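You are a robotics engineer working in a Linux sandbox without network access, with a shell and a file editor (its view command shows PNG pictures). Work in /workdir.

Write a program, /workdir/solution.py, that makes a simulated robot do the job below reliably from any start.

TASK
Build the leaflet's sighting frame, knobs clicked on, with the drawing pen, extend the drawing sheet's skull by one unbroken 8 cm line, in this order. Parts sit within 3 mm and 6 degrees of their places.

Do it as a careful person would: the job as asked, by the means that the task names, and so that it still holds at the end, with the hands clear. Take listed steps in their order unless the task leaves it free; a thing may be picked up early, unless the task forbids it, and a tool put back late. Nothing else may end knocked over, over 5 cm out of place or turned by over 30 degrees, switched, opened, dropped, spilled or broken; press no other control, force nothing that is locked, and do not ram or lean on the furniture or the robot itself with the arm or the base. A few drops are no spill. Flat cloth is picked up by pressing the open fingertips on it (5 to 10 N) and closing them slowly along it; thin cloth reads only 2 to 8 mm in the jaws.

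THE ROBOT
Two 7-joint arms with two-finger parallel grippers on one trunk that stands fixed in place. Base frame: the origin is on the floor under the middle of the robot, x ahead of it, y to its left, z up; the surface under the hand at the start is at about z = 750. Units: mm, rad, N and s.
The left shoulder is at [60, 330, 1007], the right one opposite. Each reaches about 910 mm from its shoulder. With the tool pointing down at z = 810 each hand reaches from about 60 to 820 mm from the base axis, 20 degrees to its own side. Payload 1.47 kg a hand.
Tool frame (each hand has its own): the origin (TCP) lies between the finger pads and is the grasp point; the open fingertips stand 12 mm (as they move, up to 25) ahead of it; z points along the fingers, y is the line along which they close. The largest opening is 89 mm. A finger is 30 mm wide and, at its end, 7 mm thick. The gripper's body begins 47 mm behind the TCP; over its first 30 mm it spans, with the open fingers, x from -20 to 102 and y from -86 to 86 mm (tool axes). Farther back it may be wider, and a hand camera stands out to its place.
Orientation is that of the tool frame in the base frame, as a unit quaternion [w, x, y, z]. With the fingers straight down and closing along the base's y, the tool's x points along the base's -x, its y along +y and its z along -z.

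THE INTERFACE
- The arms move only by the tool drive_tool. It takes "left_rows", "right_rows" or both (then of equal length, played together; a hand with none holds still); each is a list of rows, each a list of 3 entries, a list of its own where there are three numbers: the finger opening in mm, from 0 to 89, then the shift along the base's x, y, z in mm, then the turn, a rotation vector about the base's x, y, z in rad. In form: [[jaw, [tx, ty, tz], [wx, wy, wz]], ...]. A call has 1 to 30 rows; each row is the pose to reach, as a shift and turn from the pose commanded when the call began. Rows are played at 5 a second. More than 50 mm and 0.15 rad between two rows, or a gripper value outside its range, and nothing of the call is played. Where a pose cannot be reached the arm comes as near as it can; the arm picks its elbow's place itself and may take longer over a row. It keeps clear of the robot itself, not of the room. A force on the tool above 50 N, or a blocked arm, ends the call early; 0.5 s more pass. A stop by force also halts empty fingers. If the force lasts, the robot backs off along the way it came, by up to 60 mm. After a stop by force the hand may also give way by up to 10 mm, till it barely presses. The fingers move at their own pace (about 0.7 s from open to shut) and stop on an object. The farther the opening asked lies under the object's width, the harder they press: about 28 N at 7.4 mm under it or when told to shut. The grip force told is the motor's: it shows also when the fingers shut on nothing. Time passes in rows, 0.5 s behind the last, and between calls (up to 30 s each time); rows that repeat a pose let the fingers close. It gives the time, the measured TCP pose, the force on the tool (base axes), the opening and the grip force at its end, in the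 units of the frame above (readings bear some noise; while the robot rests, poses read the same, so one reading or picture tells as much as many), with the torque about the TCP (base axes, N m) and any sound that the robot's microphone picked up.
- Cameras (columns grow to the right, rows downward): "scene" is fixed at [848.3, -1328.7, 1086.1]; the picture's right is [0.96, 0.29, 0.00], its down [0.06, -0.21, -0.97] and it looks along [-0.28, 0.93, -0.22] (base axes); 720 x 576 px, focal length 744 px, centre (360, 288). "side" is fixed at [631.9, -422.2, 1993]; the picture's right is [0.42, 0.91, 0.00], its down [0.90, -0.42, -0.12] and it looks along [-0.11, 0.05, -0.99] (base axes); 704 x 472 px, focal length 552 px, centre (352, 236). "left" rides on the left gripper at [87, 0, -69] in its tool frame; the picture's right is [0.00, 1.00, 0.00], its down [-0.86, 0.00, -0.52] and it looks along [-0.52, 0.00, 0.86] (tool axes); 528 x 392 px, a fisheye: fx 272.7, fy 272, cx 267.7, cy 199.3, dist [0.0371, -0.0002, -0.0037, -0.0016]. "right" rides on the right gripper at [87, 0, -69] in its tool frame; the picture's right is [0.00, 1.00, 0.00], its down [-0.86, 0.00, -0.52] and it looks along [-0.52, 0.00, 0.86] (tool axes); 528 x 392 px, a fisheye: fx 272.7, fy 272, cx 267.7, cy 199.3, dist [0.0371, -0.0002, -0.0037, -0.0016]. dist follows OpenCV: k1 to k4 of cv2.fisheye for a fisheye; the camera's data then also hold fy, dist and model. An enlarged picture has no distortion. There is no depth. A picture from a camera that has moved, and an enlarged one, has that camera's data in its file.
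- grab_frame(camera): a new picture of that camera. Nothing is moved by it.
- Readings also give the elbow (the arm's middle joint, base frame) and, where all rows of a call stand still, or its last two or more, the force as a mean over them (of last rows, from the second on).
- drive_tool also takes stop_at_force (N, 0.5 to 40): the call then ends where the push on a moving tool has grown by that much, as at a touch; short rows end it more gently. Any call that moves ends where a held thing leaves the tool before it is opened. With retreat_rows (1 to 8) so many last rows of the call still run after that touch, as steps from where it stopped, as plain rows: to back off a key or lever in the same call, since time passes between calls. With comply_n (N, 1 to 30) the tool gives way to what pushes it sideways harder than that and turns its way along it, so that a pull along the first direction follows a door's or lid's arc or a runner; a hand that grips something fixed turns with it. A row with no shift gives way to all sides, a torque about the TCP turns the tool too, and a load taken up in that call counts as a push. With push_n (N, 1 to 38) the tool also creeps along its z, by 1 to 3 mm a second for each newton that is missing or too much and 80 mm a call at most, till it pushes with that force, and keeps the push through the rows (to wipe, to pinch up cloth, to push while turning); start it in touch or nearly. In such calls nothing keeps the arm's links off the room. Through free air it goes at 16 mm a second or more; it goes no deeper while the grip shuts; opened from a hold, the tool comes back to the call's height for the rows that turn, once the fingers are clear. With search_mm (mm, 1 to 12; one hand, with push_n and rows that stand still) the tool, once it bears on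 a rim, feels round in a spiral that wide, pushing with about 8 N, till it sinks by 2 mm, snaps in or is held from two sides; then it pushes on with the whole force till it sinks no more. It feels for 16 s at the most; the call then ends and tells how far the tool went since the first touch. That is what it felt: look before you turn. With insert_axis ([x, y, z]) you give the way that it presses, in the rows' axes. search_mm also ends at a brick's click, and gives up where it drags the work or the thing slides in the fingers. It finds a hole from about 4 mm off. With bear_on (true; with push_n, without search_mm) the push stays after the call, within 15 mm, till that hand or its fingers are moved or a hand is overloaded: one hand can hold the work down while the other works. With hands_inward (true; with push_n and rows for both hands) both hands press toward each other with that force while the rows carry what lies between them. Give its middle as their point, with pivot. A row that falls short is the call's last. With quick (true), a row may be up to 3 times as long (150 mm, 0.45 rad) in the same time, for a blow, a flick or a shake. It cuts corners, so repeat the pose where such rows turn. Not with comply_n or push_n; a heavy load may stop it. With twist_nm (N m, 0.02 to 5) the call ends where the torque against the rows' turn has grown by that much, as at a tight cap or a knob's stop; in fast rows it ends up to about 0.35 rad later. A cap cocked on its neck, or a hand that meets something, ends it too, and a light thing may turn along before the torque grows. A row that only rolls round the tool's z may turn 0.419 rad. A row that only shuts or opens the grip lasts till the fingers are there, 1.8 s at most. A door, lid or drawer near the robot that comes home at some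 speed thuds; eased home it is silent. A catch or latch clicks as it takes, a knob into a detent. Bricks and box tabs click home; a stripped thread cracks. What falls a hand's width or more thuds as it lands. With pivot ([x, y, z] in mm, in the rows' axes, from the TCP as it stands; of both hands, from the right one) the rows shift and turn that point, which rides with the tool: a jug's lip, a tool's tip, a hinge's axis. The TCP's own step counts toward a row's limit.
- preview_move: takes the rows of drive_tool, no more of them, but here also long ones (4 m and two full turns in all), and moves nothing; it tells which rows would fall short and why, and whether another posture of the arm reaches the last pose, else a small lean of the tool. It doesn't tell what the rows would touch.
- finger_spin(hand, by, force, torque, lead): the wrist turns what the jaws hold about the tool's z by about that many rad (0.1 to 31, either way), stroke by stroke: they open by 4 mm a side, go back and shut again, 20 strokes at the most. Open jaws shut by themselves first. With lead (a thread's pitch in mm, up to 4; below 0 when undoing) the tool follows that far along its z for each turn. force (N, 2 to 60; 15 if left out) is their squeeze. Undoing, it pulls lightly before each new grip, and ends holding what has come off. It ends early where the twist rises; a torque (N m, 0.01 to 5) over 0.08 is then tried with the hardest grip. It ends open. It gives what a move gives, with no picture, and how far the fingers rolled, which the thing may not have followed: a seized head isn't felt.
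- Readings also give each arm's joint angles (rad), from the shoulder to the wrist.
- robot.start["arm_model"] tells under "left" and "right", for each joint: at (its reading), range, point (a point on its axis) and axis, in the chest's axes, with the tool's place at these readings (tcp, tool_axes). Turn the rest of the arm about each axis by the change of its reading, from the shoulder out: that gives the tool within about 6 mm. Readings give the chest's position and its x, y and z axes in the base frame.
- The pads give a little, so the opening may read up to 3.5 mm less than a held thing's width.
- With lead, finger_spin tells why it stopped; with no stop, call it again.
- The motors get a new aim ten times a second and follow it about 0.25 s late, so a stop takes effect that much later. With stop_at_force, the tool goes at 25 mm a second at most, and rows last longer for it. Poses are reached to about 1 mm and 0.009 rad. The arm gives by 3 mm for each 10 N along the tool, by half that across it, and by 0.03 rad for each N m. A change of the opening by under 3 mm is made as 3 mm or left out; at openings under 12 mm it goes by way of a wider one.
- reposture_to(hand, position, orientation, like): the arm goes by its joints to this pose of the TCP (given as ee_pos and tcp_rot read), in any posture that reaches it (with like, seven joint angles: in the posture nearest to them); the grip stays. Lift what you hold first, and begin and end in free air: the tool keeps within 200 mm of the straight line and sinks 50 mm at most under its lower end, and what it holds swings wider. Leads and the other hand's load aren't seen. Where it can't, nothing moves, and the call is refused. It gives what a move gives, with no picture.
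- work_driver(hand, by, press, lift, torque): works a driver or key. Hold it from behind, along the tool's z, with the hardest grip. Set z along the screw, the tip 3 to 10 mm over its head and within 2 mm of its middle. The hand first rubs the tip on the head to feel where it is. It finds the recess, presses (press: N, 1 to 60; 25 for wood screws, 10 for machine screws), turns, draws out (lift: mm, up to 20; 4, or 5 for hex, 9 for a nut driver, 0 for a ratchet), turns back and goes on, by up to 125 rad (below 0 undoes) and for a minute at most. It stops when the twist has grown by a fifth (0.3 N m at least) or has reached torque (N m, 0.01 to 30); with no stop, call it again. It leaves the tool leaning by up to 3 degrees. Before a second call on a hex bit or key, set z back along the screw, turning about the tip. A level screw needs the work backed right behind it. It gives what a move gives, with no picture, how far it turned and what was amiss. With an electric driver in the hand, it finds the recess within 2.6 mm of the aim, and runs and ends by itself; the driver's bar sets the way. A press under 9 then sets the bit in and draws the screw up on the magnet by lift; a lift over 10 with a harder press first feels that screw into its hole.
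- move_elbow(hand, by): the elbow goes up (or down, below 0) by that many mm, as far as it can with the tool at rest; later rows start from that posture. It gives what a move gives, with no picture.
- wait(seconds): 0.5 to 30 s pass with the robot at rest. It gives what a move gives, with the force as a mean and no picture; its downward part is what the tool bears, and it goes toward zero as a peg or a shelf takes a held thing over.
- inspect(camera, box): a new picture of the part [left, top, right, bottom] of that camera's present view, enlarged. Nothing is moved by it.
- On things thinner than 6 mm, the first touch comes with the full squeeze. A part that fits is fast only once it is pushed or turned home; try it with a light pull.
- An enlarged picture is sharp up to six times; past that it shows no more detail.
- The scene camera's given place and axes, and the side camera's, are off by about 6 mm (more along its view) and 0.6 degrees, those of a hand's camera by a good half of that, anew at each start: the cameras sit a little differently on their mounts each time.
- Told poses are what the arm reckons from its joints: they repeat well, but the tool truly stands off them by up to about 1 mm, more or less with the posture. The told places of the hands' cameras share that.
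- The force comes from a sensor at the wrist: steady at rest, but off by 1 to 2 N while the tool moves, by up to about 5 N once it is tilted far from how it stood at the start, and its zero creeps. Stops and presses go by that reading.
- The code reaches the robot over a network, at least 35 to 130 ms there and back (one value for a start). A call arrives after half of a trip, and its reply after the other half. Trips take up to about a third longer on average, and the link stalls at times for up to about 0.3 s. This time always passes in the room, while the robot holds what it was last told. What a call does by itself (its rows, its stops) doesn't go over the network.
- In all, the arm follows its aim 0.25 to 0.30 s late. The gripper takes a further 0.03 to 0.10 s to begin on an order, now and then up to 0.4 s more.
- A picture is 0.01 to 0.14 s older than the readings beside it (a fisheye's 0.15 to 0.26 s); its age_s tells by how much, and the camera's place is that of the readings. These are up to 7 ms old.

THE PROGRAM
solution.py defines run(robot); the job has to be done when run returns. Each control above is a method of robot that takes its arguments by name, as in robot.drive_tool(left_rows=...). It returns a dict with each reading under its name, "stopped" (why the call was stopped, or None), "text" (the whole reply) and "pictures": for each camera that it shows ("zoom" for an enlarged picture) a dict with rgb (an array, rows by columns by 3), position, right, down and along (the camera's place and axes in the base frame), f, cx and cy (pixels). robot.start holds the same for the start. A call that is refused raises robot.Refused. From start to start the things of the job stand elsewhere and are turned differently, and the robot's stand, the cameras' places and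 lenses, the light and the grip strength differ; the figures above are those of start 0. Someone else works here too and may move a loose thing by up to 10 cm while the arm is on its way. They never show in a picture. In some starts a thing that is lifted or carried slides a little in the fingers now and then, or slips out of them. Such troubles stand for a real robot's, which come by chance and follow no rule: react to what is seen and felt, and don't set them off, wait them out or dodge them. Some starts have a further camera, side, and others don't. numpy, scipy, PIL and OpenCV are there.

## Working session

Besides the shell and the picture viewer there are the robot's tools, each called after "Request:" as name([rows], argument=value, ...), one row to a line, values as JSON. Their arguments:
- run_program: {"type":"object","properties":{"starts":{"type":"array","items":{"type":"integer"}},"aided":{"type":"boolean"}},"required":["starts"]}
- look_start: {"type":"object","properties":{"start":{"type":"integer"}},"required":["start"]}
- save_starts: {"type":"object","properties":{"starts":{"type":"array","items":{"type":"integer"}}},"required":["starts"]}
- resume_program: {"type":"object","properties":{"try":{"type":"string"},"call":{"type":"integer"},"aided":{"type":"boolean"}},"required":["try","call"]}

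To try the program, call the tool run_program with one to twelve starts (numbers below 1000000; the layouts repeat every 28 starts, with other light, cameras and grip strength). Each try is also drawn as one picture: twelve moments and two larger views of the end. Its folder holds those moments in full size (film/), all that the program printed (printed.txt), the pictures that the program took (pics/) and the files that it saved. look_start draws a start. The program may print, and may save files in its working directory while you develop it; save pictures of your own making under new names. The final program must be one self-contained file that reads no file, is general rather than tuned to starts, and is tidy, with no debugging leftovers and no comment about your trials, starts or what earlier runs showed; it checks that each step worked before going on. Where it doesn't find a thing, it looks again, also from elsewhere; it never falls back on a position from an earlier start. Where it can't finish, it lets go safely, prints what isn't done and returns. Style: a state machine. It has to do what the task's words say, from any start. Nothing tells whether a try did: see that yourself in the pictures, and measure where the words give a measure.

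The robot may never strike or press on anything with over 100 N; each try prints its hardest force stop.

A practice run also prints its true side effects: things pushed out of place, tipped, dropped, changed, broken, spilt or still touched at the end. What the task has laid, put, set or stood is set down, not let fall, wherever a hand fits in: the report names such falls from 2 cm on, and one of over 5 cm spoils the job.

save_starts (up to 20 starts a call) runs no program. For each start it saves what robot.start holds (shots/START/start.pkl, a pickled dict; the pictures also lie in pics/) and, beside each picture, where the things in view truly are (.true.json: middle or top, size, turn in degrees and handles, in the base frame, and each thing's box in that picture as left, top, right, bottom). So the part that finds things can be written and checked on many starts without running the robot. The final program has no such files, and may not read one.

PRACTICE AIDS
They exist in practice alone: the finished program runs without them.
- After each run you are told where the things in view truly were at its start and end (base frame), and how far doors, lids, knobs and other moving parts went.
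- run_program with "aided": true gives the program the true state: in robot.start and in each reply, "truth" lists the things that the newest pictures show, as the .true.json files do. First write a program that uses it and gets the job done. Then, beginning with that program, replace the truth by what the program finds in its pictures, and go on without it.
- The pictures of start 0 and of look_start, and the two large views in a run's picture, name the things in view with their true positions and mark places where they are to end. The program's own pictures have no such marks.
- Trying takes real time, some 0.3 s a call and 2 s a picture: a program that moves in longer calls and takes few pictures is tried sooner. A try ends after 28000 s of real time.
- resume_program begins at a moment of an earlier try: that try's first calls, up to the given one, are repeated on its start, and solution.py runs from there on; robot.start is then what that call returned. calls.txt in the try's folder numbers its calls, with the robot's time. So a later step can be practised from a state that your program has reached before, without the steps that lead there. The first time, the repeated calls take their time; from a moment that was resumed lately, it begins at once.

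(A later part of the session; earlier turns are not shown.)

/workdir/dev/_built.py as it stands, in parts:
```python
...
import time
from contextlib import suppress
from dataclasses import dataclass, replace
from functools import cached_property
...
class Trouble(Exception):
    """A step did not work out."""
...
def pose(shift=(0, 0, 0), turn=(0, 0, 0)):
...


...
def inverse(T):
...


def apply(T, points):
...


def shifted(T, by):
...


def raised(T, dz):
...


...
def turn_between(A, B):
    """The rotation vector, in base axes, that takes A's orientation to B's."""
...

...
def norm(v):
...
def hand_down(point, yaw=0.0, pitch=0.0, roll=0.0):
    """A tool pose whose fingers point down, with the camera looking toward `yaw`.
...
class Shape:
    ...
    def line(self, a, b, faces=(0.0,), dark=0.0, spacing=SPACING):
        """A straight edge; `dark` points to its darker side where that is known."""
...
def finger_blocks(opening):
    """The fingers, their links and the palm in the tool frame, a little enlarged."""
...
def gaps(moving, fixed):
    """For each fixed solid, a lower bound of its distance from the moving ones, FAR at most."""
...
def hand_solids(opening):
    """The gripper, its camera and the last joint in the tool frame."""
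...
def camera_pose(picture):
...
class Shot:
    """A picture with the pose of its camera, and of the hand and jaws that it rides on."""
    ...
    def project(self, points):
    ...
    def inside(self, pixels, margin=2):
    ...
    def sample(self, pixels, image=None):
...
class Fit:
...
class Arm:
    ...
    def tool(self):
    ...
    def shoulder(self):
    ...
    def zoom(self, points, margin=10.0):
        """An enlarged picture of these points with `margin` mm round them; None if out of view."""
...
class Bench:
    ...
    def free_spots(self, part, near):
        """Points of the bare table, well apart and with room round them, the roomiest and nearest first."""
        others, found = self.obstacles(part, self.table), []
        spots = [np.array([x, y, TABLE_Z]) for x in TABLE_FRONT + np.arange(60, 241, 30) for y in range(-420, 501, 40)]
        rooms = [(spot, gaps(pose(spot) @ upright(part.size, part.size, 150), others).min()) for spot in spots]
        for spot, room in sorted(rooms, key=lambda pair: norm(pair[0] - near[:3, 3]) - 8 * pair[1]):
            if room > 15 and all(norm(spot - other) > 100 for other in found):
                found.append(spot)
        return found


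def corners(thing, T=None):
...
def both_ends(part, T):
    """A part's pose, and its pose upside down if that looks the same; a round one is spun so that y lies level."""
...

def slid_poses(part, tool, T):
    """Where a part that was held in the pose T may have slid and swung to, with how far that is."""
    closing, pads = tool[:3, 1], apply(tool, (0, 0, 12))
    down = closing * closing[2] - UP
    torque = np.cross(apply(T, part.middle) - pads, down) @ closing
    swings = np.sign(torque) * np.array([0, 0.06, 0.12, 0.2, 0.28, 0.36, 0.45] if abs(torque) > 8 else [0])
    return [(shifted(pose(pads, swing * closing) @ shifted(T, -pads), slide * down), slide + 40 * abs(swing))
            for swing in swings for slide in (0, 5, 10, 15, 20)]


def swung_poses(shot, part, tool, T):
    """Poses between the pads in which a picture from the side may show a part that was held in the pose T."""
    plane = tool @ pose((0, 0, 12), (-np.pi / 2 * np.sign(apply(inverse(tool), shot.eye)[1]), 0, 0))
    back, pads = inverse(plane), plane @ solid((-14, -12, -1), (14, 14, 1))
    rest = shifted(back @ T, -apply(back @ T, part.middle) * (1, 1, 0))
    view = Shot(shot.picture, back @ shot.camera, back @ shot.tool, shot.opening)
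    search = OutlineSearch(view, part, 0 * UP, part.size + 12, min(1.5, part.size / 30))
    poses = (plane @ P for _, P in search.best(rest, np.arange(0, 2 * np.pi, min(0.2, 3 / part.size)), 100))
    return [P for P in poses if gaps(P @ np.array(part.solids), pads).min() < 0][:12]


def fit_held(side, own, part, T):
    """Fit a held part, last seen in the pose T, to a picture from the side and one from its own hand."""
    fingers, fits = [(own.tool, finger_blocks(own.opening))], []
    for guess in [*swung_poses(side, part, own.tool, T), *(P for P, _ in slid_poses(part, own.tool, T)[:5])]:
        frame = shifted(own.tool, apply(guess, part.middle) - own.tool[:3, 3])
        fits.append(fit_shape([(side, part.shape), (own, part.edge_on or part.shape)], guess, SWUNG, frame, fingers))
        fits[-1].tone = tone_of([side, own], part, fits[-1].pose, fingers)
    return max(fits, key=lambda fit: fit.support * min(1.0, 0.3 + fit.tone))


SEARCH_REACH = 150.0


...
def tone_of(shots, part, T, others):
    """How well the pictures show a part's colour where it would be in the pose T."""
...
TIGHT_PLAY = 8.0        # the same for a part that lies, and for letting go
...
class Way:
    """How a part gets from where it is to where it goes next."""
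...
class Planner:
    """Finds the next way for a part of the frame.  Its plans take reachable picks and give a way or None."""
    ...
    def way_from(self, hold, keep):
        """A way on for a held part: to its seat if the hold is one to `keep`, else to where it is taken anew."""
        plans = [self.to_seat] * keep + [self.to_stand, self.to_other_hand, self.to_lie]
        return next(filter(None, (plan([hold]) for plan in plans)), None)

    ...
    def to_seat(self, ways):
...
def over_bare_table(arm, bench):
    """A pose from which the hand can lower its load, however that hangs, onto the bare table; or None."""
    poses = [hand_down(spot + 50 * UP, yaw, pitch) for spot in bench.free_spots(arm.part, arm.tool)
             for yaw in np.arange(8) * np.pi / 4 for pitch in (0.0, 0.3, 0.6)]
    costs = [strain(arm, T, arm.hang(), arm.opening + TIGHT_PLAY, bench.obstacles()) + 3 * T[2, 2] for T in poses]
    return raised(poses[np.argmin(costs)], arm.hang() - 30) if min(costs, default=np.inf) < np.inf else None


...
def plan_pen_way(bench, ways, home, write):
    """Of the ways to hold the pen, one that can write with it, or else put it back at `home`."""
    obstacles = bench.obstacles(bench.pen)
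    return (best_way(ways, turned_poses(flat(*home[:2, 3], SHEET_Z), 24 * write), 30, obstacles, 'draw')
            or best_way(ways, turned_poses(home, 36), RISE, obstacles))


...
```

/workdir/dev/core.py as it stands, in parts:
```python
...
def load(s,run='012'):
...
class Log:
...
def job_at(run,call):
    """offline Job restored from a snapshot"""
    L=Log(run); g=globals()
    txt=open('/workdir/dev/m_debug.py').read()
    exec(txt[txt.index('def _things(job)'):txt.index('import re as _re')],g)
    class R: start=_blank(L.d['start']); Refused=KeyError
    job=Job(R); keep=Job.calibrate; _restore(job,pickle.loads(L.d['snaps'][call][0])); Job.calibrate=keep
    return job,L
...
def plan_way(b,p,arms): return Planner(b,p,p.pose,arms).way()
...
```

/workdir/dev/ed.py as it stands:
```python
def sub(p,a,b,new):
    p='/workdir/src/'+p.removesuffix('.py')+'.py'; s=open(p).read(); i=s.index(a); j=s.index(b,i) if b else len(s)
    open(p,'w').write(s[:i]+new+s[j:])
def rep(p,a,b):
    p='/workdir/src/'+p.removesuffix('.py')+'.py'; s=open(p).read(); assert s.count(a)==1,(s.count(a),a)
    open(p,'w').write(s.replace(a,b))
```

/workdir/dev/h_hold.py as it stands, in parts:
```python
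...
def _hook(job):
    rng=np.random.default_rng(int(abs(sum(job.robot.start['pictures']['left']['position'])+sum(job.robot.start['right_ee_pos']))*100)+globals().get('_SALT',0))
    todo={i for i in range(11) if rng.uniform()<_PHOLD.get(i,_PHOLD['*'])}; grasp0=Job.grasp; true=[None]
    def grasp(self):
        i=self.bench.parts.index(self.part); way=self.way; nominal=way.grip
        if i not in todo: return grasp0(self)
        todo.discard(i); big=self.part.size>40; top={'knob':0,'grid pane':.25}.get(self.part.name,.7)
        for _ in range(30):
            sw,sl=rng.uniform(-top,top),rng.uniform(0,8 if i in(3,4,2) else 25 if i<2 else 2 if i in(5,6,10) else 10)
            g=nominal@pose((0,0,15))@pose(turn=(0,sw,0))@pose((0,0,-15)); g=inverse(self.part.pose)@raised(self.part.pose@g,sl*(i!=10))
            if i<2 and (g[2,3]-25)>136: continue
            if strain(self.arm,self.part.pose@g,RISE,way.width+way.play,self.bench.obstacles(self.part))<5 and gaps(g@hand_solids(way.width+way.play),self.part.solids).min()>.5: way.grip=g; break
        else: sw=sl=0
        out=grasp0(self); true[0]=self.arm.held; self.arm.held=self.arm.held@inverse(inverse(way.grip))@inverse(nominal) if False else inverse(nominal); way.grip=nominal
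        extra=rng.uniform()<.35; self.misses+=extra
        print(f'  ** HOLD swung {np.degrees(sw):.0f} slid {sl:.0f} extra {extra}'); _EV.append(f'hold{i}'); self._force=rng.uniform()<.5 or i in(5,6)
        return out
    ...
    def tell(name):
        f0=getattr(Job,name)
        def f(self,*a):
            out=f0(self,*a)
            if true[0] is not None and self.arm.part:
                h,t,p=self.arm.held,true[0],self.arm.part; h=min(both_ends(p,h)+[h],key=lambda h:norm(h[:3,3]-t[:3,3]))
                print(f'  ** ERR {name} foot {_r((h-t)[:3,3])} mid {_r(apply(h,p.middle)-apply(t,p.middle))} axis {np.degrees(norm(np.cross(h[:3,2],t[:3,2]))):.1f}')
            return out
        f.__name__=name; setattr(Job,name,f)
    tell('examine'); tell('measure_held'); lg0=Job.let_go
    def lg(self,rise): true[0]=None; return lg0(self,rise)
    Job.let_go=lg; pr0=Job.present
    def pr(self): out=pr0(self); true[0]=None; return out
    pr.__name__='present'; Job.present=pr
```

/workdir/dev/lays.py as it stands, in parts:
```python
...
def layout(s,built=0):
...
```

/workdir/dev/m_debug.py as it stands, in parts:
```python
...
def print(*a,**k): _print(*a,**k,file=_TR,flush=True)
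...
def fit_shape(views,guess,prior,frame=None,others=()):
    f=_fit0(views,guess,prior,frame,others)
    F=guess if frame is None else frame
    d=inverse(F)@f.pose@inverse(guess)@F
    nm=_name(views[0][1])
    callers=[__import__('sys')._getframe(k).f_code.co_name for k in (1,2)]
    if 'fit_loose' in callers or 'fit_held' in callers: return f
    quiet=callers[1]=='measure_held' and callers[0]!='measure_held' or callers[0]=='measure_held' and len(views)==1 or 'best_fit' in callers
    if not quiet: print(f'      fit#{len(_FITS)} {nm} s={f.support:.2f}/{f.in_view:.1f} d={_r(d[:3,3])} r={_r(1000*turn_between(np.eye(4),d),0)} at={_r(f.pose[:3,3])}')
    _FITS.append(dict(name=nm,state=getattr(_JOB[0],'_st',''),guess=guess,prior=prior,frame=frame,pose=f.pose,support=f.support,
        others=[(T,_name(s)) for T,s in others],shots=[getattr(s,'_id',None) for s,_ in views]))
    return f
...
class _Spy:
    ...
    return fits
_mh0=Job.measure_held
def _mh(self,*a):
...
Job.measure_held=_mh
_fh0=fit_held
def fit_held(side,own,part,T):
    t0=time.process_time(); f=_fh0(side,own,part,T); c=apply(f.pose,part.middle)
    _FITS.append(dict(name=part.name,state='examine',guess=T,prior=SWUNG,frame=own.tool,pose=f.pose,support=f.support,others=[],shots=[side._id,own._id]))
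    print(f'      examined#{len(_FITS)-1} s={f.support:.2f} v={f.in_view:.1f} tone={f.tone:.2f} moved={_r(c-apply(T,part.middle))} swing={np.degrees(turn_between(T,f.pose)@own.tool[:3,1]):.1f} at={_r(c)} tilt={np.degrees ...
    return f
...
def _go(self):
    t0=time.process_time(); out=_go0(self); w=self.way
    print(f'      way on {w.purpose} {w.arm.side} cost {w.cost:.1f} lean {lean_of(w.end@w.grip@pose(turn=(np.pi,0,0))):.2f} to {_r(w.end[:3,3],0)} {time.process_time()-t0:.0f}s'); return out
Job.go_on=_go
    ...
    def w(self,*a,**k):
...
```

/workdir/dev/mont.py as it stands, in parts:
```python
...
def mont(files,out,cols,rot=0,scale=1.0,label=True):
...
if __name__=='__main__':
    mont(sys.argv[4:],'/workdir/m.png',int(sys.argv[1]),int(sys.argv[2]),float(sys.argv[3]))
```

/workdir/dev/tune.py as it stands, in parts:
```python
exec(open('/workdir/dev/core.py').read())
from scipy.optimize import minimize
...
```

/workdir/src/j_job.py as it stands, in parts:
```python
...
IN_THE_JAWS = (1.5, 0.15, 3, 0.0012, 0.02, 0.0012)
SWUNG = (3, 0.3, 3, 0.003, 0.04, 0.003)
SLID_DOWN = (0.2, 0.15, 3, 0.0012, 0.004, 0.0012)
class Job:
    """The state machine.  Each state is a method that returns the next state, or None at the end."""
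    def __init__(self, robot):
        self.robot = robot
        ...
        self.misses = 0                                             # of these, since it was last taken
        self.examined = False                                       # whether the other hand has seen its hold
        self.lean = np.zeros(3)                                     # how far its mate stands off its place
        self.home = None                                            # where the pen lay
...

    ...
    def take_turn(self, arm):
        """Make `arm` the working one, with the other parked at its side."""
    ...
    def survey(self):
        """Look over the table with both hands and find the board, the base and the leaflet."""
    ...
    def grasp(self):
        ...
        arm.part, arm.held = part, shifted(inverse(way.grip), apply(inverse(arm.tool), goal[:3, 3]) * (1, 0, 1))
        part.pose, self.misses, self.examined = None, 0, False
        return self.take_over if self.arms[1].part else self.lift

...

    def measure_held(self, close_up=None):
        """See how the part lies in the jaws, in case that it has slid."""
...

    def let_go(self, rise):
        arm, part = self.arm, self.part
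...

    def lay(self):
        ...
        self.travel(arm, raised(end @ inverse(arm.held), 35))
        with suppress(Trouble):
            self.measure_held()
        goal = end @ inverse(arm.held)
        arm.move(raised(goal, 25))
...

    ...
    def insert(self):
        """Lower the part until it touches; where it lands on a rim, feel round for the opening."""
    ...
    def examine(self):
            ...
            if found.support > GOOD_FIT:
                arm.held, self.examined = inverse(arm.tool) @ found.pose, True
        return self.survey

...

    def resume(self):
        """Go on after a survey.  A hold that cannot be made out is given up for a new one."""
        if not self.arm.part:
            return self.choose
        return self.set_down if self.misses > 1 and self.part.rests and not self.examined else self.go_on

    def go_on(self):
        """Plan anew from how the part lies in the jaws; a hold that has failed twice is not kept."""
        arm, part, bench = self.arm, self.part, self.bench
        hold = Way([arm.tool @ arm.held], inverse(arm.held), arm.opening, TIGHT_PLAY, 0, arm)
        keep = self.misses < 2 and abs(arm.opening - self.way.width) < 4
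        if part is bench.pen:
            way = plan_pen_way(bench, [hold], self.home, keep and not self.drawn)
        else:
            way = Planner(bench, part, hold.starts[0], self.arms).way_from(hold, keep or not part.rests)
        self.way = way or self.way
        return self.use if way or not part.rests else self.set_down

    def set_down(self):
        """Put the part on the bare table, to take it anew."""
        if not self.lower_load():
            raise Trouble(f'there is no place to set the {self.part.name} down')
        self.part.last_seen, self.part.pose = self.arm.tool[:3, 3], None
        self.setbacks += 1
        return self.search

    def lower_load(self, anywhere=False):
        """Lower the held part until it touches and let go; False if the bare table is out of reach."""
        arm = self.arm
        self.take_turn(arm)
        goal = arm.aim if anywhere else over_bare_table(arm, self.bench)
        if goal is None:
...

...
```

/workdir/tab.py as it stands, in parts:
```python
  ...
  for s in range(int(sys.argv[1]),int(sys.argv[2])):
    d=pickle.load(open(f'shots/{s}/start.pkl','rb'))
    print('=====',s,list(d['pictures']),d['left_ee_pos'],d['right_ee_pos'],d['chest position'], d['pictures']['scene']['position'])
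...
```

```bash
cd /workdir && export OMP_NUM_THREADS=1 OPENBLAS_NUM_THREADS=1 && cat > /tmp/t7.py <<'EOF'
exec(open('/workdir/dev/core.py').read())
ims=[]
for s in range(0,70):
    d=pickle.load(open(f'shots/{s}/start.pkl','rb'))
    if 'side' not in d['pictures']: continue
    p=d['pictures']['side']; sh=Shot(p,camera_pose(p),np.eye(4),0)
    X,Y=np.meshgrid(np.arange(150,800,4.),np.arange(850,150,-4.)); px=sh.project(np.dstack([X,Y,0*X+750]))
    im=(sh.sample(px)*sh.inside(px)[...,None]).astype(np.uint8).copy()
    for y in (500,600,700): cv2.line(im,(0,int((850-y)/4)),(20,int((850-y)/4)),(255,0,0),1)
    cv2.rectangle(im,(int(120/4),int(250/4)),(int(390/4),int(550/4)),(0,255,0),1); cv2.putText(im,str(s),(2,12),0,.4,(255,255,0)); ims.append(Image.fromarray(im))
print(len(ims)); mont(ims[:27],'/workdir/m.png',9)
EOF
rm -f m.png; python /tmp/t7.py
cat > /tmp/t8.py <<'EOF'
exec(open('/workdir/dev/core.py').read())
import re
for r in sorted(glob.glob('runs/029*')+glob.glob('runs/033*')+glob.glob('runs/026*')):
    if not os.path.exists(r+'/log.pkl'): continue
    L=Log(os.path.basename(r)); last=None; out=[]
    for i,f in enumerate(L.fits):
        if f['state'].split(' ')[0] in('align','draw','lay','present') and np.allclose(f['prior'][1],0.15) and len(f['shots'])==1 and f['shots']!=last:
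            last=f['shots']; d=inverse(f['frame'])@f['pose']@inverse(f['guess'])@f['frame']; c=apply(d,(0,0,20))-(0,0,20)
            best=max(g['support'] for g in L.fits[i:i+40] if g['shots']==last)
            out.append(f"{f['state'].split(' ')[-1][:4]} {100*f['support']:.0f}/{100*best:.0f} {norm(c):.1f} {1000*abs(turn_between(np.eye(4),d)[1]):.0f}")
    print(os.path.basename(r)[1:],' | '.join(out[:12]))
EOF
python /tmp/t8.py
```

```text
70
26_start10 post 82/82 0.6 3 | post 83/83 0.9 4 | rail 60/60 2.1 58 | pane 55/56 0.3 4 | rail 87/87 0.3 6 | knob 69/69 0.7 1 | knob 70/70 0.3 0 | rod 87/87 0.2 0 | slee 65/65 0.8 9 | sigh 67/67 0.5 1 | pen 74/74 2.6 26
26_start13 post 82/82 0.6 7 | post 81/81 1.0 4 | rail 76/76 0.4 15 | pane 63/63 1.0 3 | rail 87/87 0.3 0 | knob 75/75 0.4 0 | knob 63/63 0.7 1 | rod 85/85 0.8 3 | slee 68/68 0.7 10 | sigh 94/94 1.6 7 | pen 67/67 1.3 4
26_start3 post 78/78 1.1 0 | post 81/81 1.5 3 | rail 80/80 0.6 6 | pane 40/40 0.4 2 | pane 43/43 3.1 34 | rail 88/88 0.5 6 | knob 70/70 0.4 3
26_start4 post 77/77 1.3 2 | post 82/82 0.7 10 | rail 66/66 2.0 63 | pane 33/33 0.8 1 | pane 33/33 0.8 1 | pane 33/34 0.9 0 | pane 33/34 0.8 0 | pane 31/32 6.2 34 | pane 31/32 6.2 34 | pane 32/32 15.9 39 | pane 15/29 3.5 57 | pane 15/29 4.4 54
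26_start9 post 84/84 1.0 2 | post 76/76 1.0 0 | rail 79/79 0.7 10
29_start31 post 73/73 0.4 2 | post 80/80 3.2 4 | rail 80/80 0.5 9 | pane 71/71 0.8 1 | rail 89/89 0.4 1 | knob 78/78 0.1 0
29_start32 post 78/78 0.8 8 | post 82/82 0.6 0 | rail 54/55 1.0 4 | pane 68/68 0.4 3 | pane 54/57 0.4 6 | pane 28/44 5.1 1 | pane 45/45 3.8 5 | pane 46/51 1.7 13 | pane 44/49 1.4 9 | pane 43/49 1.8 15 | pane 44/48 0.6 4 | pane 44/51 1.3 6
29_start34 post 77/77 0.3 2 | post 83/83 0.7 1 | rail 17/18 4.6 12 | rail 21/24 5.3 24 | rail 17/23 5.7 23 | rail 13/22 4.1 8 | rail 22/23 6.6 32 | rail 17/23 5.7 14 | rail 18/24 5.6 18 | rail 16/20 4.8 22 | rail 17/23 6.3 25 | rail 24/24 4.3 21
29_start35 post 34/41 1.8 34 | post 35/41 1.7 32 | post 37/41 1.8 35 | post 33/40 1.4 22 | post 35/42 1.0 35 | post 36/40 1.3 35 | post 35/40 1.3 31 | post 35/40 1.1 34 | post 35/39 1.4 40 | post 36/40 1.3 40 | post 34/40 2.4 38 | post 35/39 1.4 32
29_start36 post 77/77 0.6 1 | post 77/77 0.5 1 | rail 62/62 4.2 27 | pane 73/73 0.7 9 | rail 77/77 0.2 4 | knob 73/73 0.5 1 | knob 74/74 0.5 1 | rod 85/85 1.0 2 | slee 66/66 0.8 9 | sigh 80/80 0.8 2 | pen 82/82 0.6 12 | pen 25/53 1.3 4
29_start37 post 82/82 0.3 3 | post 80/80 0.4 3 | rail 80/80 0.2 5 | pane 56/56 0.9 3 | rail 81/81 1.0 8 | knob 82/82 0.4 1 | knob 71/71 0.3 1 | rod 85/85 0.9 1 | slee 70/70 0.7 12 | sigh 88/88 0.4 1 | pen 75/75 2.0 17 | pen 74/74 0.8 3
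29_start38 post 79/79 0.3 3 | post 85/85 0.5 7 | rail 64/65 2.8 24 | pane 70/70 7.2 30 | rail 85/85 0.6 1 | knob 82/82 0.5 1 | knob 77/77 0.5 5 | rod 86/86 1.0 5 | slee 70/70 1.2 7 | sigh 83/84 3.3 6 | pen 79/79 2.2 22 | pen 77/77 0.1 5
29_start39 post 38/42 3.0 46 | post 25/28 3.1 40 | post 25/28 3.1 40 | post 31/32 3.1 41 | post 29/29 3.1 43 | post 27/29 3.1 41 | post 29/31 3.3 41 | post 30/30 3.5 44 | post 28/28 3.1 44 | post 26/30 3.0 42 | post 28/28 3.6 42 | post 25/28 3.8 44
33_start40 post 74/74 0.6 1 | rail 78/78 1.4 2 | pane 50/54 4.3 1 | rail 54/56 7.6 32 | rail 85/85 0.8 1 | rail 83/83 0.5 6 | rod 88/88 0.6 2 | slee 21/25 4.1 25 | slee 73/74 0.8 17 | sigh 66/67 0.5 2
33_start41 rail 59/59 1.5 11 | pane 73/73 1.0 17 | rail 65/65 9.9 115 | rod 14/27 1.4 34 | rod 88/88 1.4 6
33_start42 post 36/37 4.8 52 | rail 37/37 9.2 46
33_start43 rail 78/78 0.6 18 | rail 29/29 4.9 43
```

View /workdir/m.png

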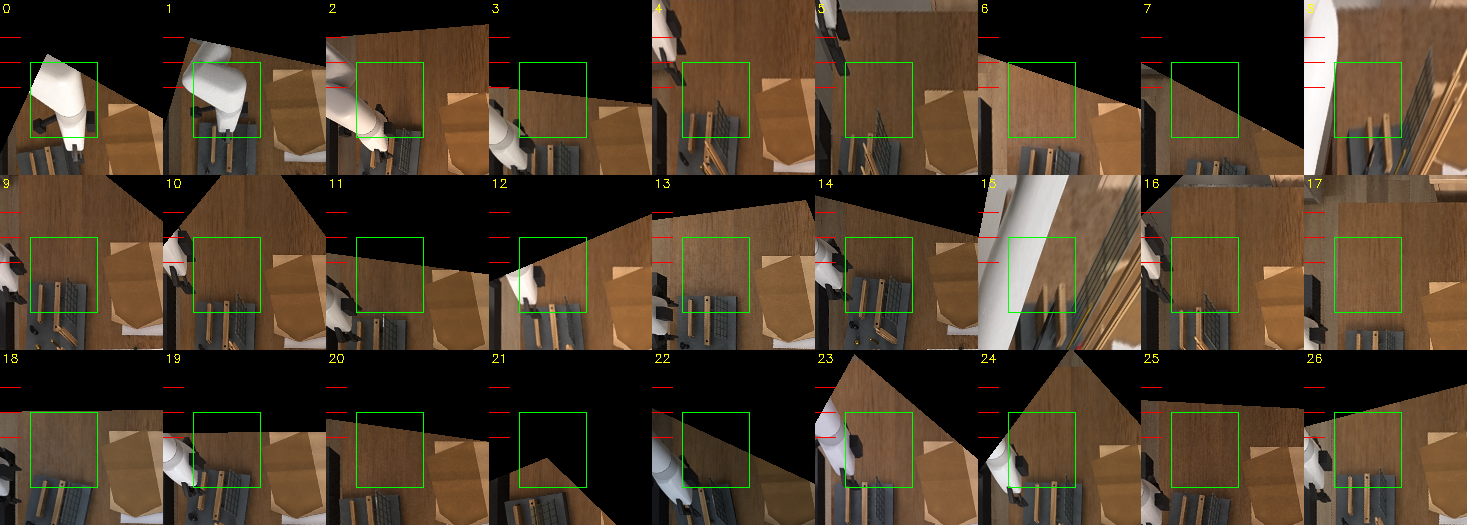

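```bash
cd /workdir && cat > /tmp/e4.py <<'EOF'
import sys; sys.path.insert(0,'/workdir/dev')
from ed import *
sub('g_bench','def slid_poses(','def swung_poses(','')
sub('g_bench','def fit_held(','SEARCH_REACH = 150.0','''def fit_held(side, own, part, T):
    """Fit a held part, last seen in the pose T, to a picture from the side and one from its own hand."""
    fingers, fits = [(own.tool, finger_blocks(own.opening))], []
    for guess in [*swung_poses(side, part, own.tool, T), *(raised(T, -slide) for slide in (0, 5, 10))]:
        frame = shifted(own.tool, apply(guess, part.middle) - own.tool[:3, 3])
        fit = fit_shape([(side, part.shape), (own, part.edge_on or part.shape)], guess, SWUNG, frame, fingers)
        fits.append(Fit(min(both_ends(part, fit.pose), key=lean_of), fit.support, 2 * fit.in_view,
                        tone_of([side, own], part, fit.pose, fingers)))
    return max(fits, key=lambda fit: fit.evidence)


''')
rep('g_bench','range(-420, 501, 40)','range(-420, 621, 40)')
rep('h_plan',"plans = [self.to_seat] * keep + [self.to_stand, self.to_other_hand, self.to_lie]","plans = [self.to_seat, self.to_stand, self.to_other_hand, self.to_lie][0 if keep else 1:]")
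rep('h_plan','for pitch in (0.0, 0.3, 0.6)]','for pitch in (0.0, 0.3, 0.6, 0.9)]')
rep('h_plan','SHEET_Z), 24 * write)','SHEET_Z), 24 if write else 0)')
J='j_job'
rep(J,"        self.examined = False                                       # whether the other hand has seen its hold","        self.witness = None                                         # the hand that sees how it lies in the jaws")
rep(J,"part.pose, self.misses, self.examined = None, 0, False","part.pose, self.misses, self.witness = None, 0, arm")
sub(J,'    def measure_held(','    def let_go(','''    def holds_still(self, close_up=None):
        """Whether the holding hand sees the part about where it was in the jaws; if so, that is noted exactly."""
        arm, part = self.arm, self.part
        shots = [shot for shot in (arm.zoom(corners(part, arm.tool @ arm.held), 15), close_up) if shot]
        found = fit_shape([(shot, part.edge_on or part.shape) for shot in shots], arm.tool @ arm.held,
                          SLID_DOWN if part.name == 'knob' else IN_THE_JAWS, arm.tool)
        held = inverse(arm.tool) @ found.pose
        slide = apply(held @ inverse(arm.held), (0, 0, 20)) - (0, 0, 20)
        if found.support < 0.52 or norm(slide) > 2.8 or norm(turn_between(held, arm.held)) > 0.035:
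            return False
        arm.held = held
        return True

    def check_hold(self, close_up=None):
        if self.witness is self.arm and not self.holds_still(close_up):
            raise Trouble(f'the {self.part.name} has slid in the jaws')

''')
s=open('/workdir/src/j_job.py').read()
s=s.replace('''        with suppress(Trouble):
            self.measure_held()
''','''        self.check_hold()
''').replace('self.measure_held(','self.check_hold(')
open('/workdir/src/j_job.py','w').write(s)
rep(J,"        self.examined = False\n        self.take_turn(arm)","        self.witness = None\n        self.take_turn(arm)")
rep(J,'''                arm.held, self.examined = inverse(arm.tool) @ found.pose, True
''','''                arm.held, self.witness = inverse(arm.tool) @ found.pose, other
        if self.holds_still():
            self.witness = arm
''')
sub(J,"    def resume(self):","    def lower_load(",'''    def resume(self):
        """Go on after a survey.  A hold that neither hand can make out is given up for a new one."""
        if not self.arm.part:
            return self.choose
        return self.go_on if self.witness or not self.part.rests else self.set_down

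    def go_on(self):
        """Plan anew from how the part lies in the jaws.  A hold that fails again and again is not kept."""
        arm, part, bench = self.arm, self.part, self.bench
        hold = Way([arm.tool @ arm.held], inverse(arm.held), arm.opening, TIGHT_PLAY, 0, arm)
        can_set_down = part.rests and over_bare_table(arm, bench) is not None
        keep = self.misses < 3 and abs(arm.opening - self.way.width) < 4
        if part is bench.pen:
            way = plan_pen_way(bench, [hold], self.home, keep and not self.drawn)
        else:
            planner = Planner(bench, part, hold.starts[0], self.arms)
            way = planner.way_from(hold, keep) or (None if can_set_down else planner.to_seat([hold]))
        if way is None and not can_set_down:
            raise Trouble(f'there is no way on with the {part.name} as it is held')
        self.way = way or self.way
        return self.use if way else self.set_down

    def set_down(self):
        """Put the part on the bare table, to take it anew."""
        if not self.lower_load():
            raise Trouble(f'there is no place to set the {self.part.name} down')
        self.part.last_seen, self.part.pose = self.arm.tool[:3, 3], None
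        self.setbacks += 1
        return self.search

''')
rep('a_geometry','from contextlib import suppress\n','')
s=open('/workdir/dev/m_debug.py').read()
a=s.index('_mh0=Job.measure_held'); b=s.index('_fh0=fit_held')
s=s[:a]+s[b:]
s=s.replace("quiet=callers[1]=='measure_held' and callers[0]!='measure_held' or callers[0]=='measure_held' and len(views)==1 or 'best_fit' in callers","quiet='best_fit' in callers")
s=s.replace("print(f'      way on {w.purpose}","print(f'      way on {out.__name__} {w.purpose}")
open('/workdir/dev/m_debug.py','w').write(s)
s=open('/workdir/dev/h_hold.py').read().replace("tell('measure_held')","tell('check_hold')").replace('self.misses+=extra','self.misses+=2*extra').replace("<.35;","<.25;")
open('/workdir/dev/h_hold.py','w').write(s)
EOF
python /tmp/e4.py; grep -n suppress src/*; export OMP_NUM_THREADS=1 OPENBLAS_NUM_THREADS=1; cat > dev/evh.py <<'EOF'
# evh.py layouts parts : what go_on finds for swung holds
exec(open('/workdir/dev/lays.py').read())
for s in eval(sys.argv[1]):
    row=[]
    for i in eval(sys.argv[2]):
        b,arms=layout(s,i); p=b.parts[i]; w=plan_way(b,p,arms)
        if not w: row.append('none'); continue
        arm=w.arm; out=''; p.pose=None; arm.part=p; arm.aim=hand_down((400,0.2*arm.shoulder[1],1120))
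        for sw,keep in((0.35,1),(-0.35,1),(0.8,1),(-0.8,1),(1.3,1),(-1.3,1),(0.1,0)):
            g=w.grip@pose((0,0,15))@pose(turn=(0,sw,0))@pose((0,0,-15)); arm.held=inverse(g)
            if gaps(g@hand_solids(w.width+2),p.solids).min()<-1: out+='.'; continue
            T=min(both_ends(p,arm.aim@arm.held),key=lean_of); arm.held=inverse(arm.aim)@T
            r=Planner(b,p,T,arms).way_from(Way([T],inverse(arm.held),w.width,8,0,arm),keep)
            out+=({'seat':'S','lay':'L','present':'H'}[r.purpose] if r else 'd' if p.rests and over_bare_table(arm,b) is not None else 'X')
        row.append(f'{i}{arm.side[0]}:{out}')
    print(s,*row,flush=True)
EOF
(timeout 550 python dev/evh.py "range(0,28,4)" "(0,2,3,4,7,8,9)" > /tmp/h1.txt 2>&1 &) ; timeout 550 python dev/evh.py "range(2,28,4)" "(0,2,3,4,7,8,9)"; sleep 20; cat /tmp/h1.txt
```

```text
2 0r:SSSSSSX 2l:LLLLdHL 3r:SSXSXXX 4r:SSSSXXX 7r:SSSSSdL 8r:SSSSSdL 9r:SSLSSSL
6 0r:SSSSSSd 2r:ddLLdHd 3r:SSXXXXX 4r:SSSSddd 7r:SSSSSdd 8l:LSSdLdL 9r:SSSSSSd
10 0r:SSSSLLX 2r:XXXXXHX 3r:SSXSXXX 4r:SSSSXXX 7r:SSSSSdL 8l:SSSSSdL 9r:SSSSSSL
14 0r:SSSSSSX 2l:LLLLdHL 3l:SSXXXXX 4l:SSSSddd 7r:SSSSSdL 8r:SSSSSdL 9r:SSSSSSL
18 0r:SSXSLLX 2r:XXXXXXX 3r:SSXXXXX 4r:SSXSXXX 7r:SSSSSdL 8l:SSSSSdL 9r:SSSSSSL
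22 0r:SSSSLSd 2r:dddLdHd 3r:SSXXXXX 4r:SSddddd 7r:SSSSSdL 8r:SSSSSdL 9r:SSSSSSL
26 0r:SSSSLLX 2r:XXXXXHX 3r:SSXSXXX 4r:SSSSXXX 7r:SSSSSdL 8r:SSSSSdL 9r:SSSSSSL
0 0r:SSSSSSd 2l:LLLLdHL 3r:SSXXXXX 4r:SSSSddd 7r:SSSSSdd 8r:SSSSSdL 9r:LSLSLSL
4 0r:SSSSXXX 2r:XXXXXHX 3r:SSXSXXX 4r:SSSSXXX 7r:SSSSSdL 8r:SSSSSdL 9r:SSSSSSL
8 0r:SSSSSSd 2r:ddLLdHd 3r:SSXSXXX 4r:SSSSddd 7r:SSSSSdd 8l:SSSSSdL 9r:SSSSSSd
12 0r:SSSSSSd 2r:dddLdHd 3r:SSXSXXX 4r:SSSSXXX 7r:SSSSSdL 8r:SSSSddL 9r:SSSSSSL
16 0r:SSLSLSd 2r:dddLdHd 3r:SSXXXXX 4r:SSdSddd 7r:SSSSSdL 8r:SSSSSdL 9r:SSLSLdL
20 0r:SSSSSSd 2l:LLLLdHL 3r:SSXXXXX 4r:SSSSddd 7r:SSSSSdd 8r:SSSSddL 9r:SSLSLSL
24 0r:SSSSLLX 2r:dddLdHd 3r:SSXSXXX 4r:SSSSXXX 7r:SSSSSdL 8l:SSSSSdL 9r:SSSSSSL
```

```bash
cd /workdir && ls && wc -l src/* && ls old | tail -5 && ls dev
```

```text
dev
m.png
m1.png
old
pics
runs
shots
solution.py
src
start0
tab.py
tab2.py
   104 src/a_geometry.py
   143 src/b_shapes.py
    52 src/b_solids.py
   209 src/c_fit.py
   225 src/d_parts.py
   153 src/e_search.py
   219 src/f_arm.py
   181 src/g_bench.py
   368 src/h_plan.py
   608 src/j_job.py
  2262 total
src_025
src_026
src_028
src_029
src_mid
_built.py
build.py
cal1.pkl
cal1.py
cal2.py
cal3.py
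cal4.py
core.py
ds.py
ed.py
evh.py
evl.py
evp.py
evs.py
fit0.py
g.py
h_data.py
h_drop.py
h_hold.py
h_pen.py
h_skip.py
h_try.py
h_x1.py
lay.pkl
lay.py
lay2.pkl
lays.py
lib0.py
m_collect.py
m_debug.py
mont.py
pb
pl
pq
top.py
tune.py
tune2.py
v1.py
vf.py
```

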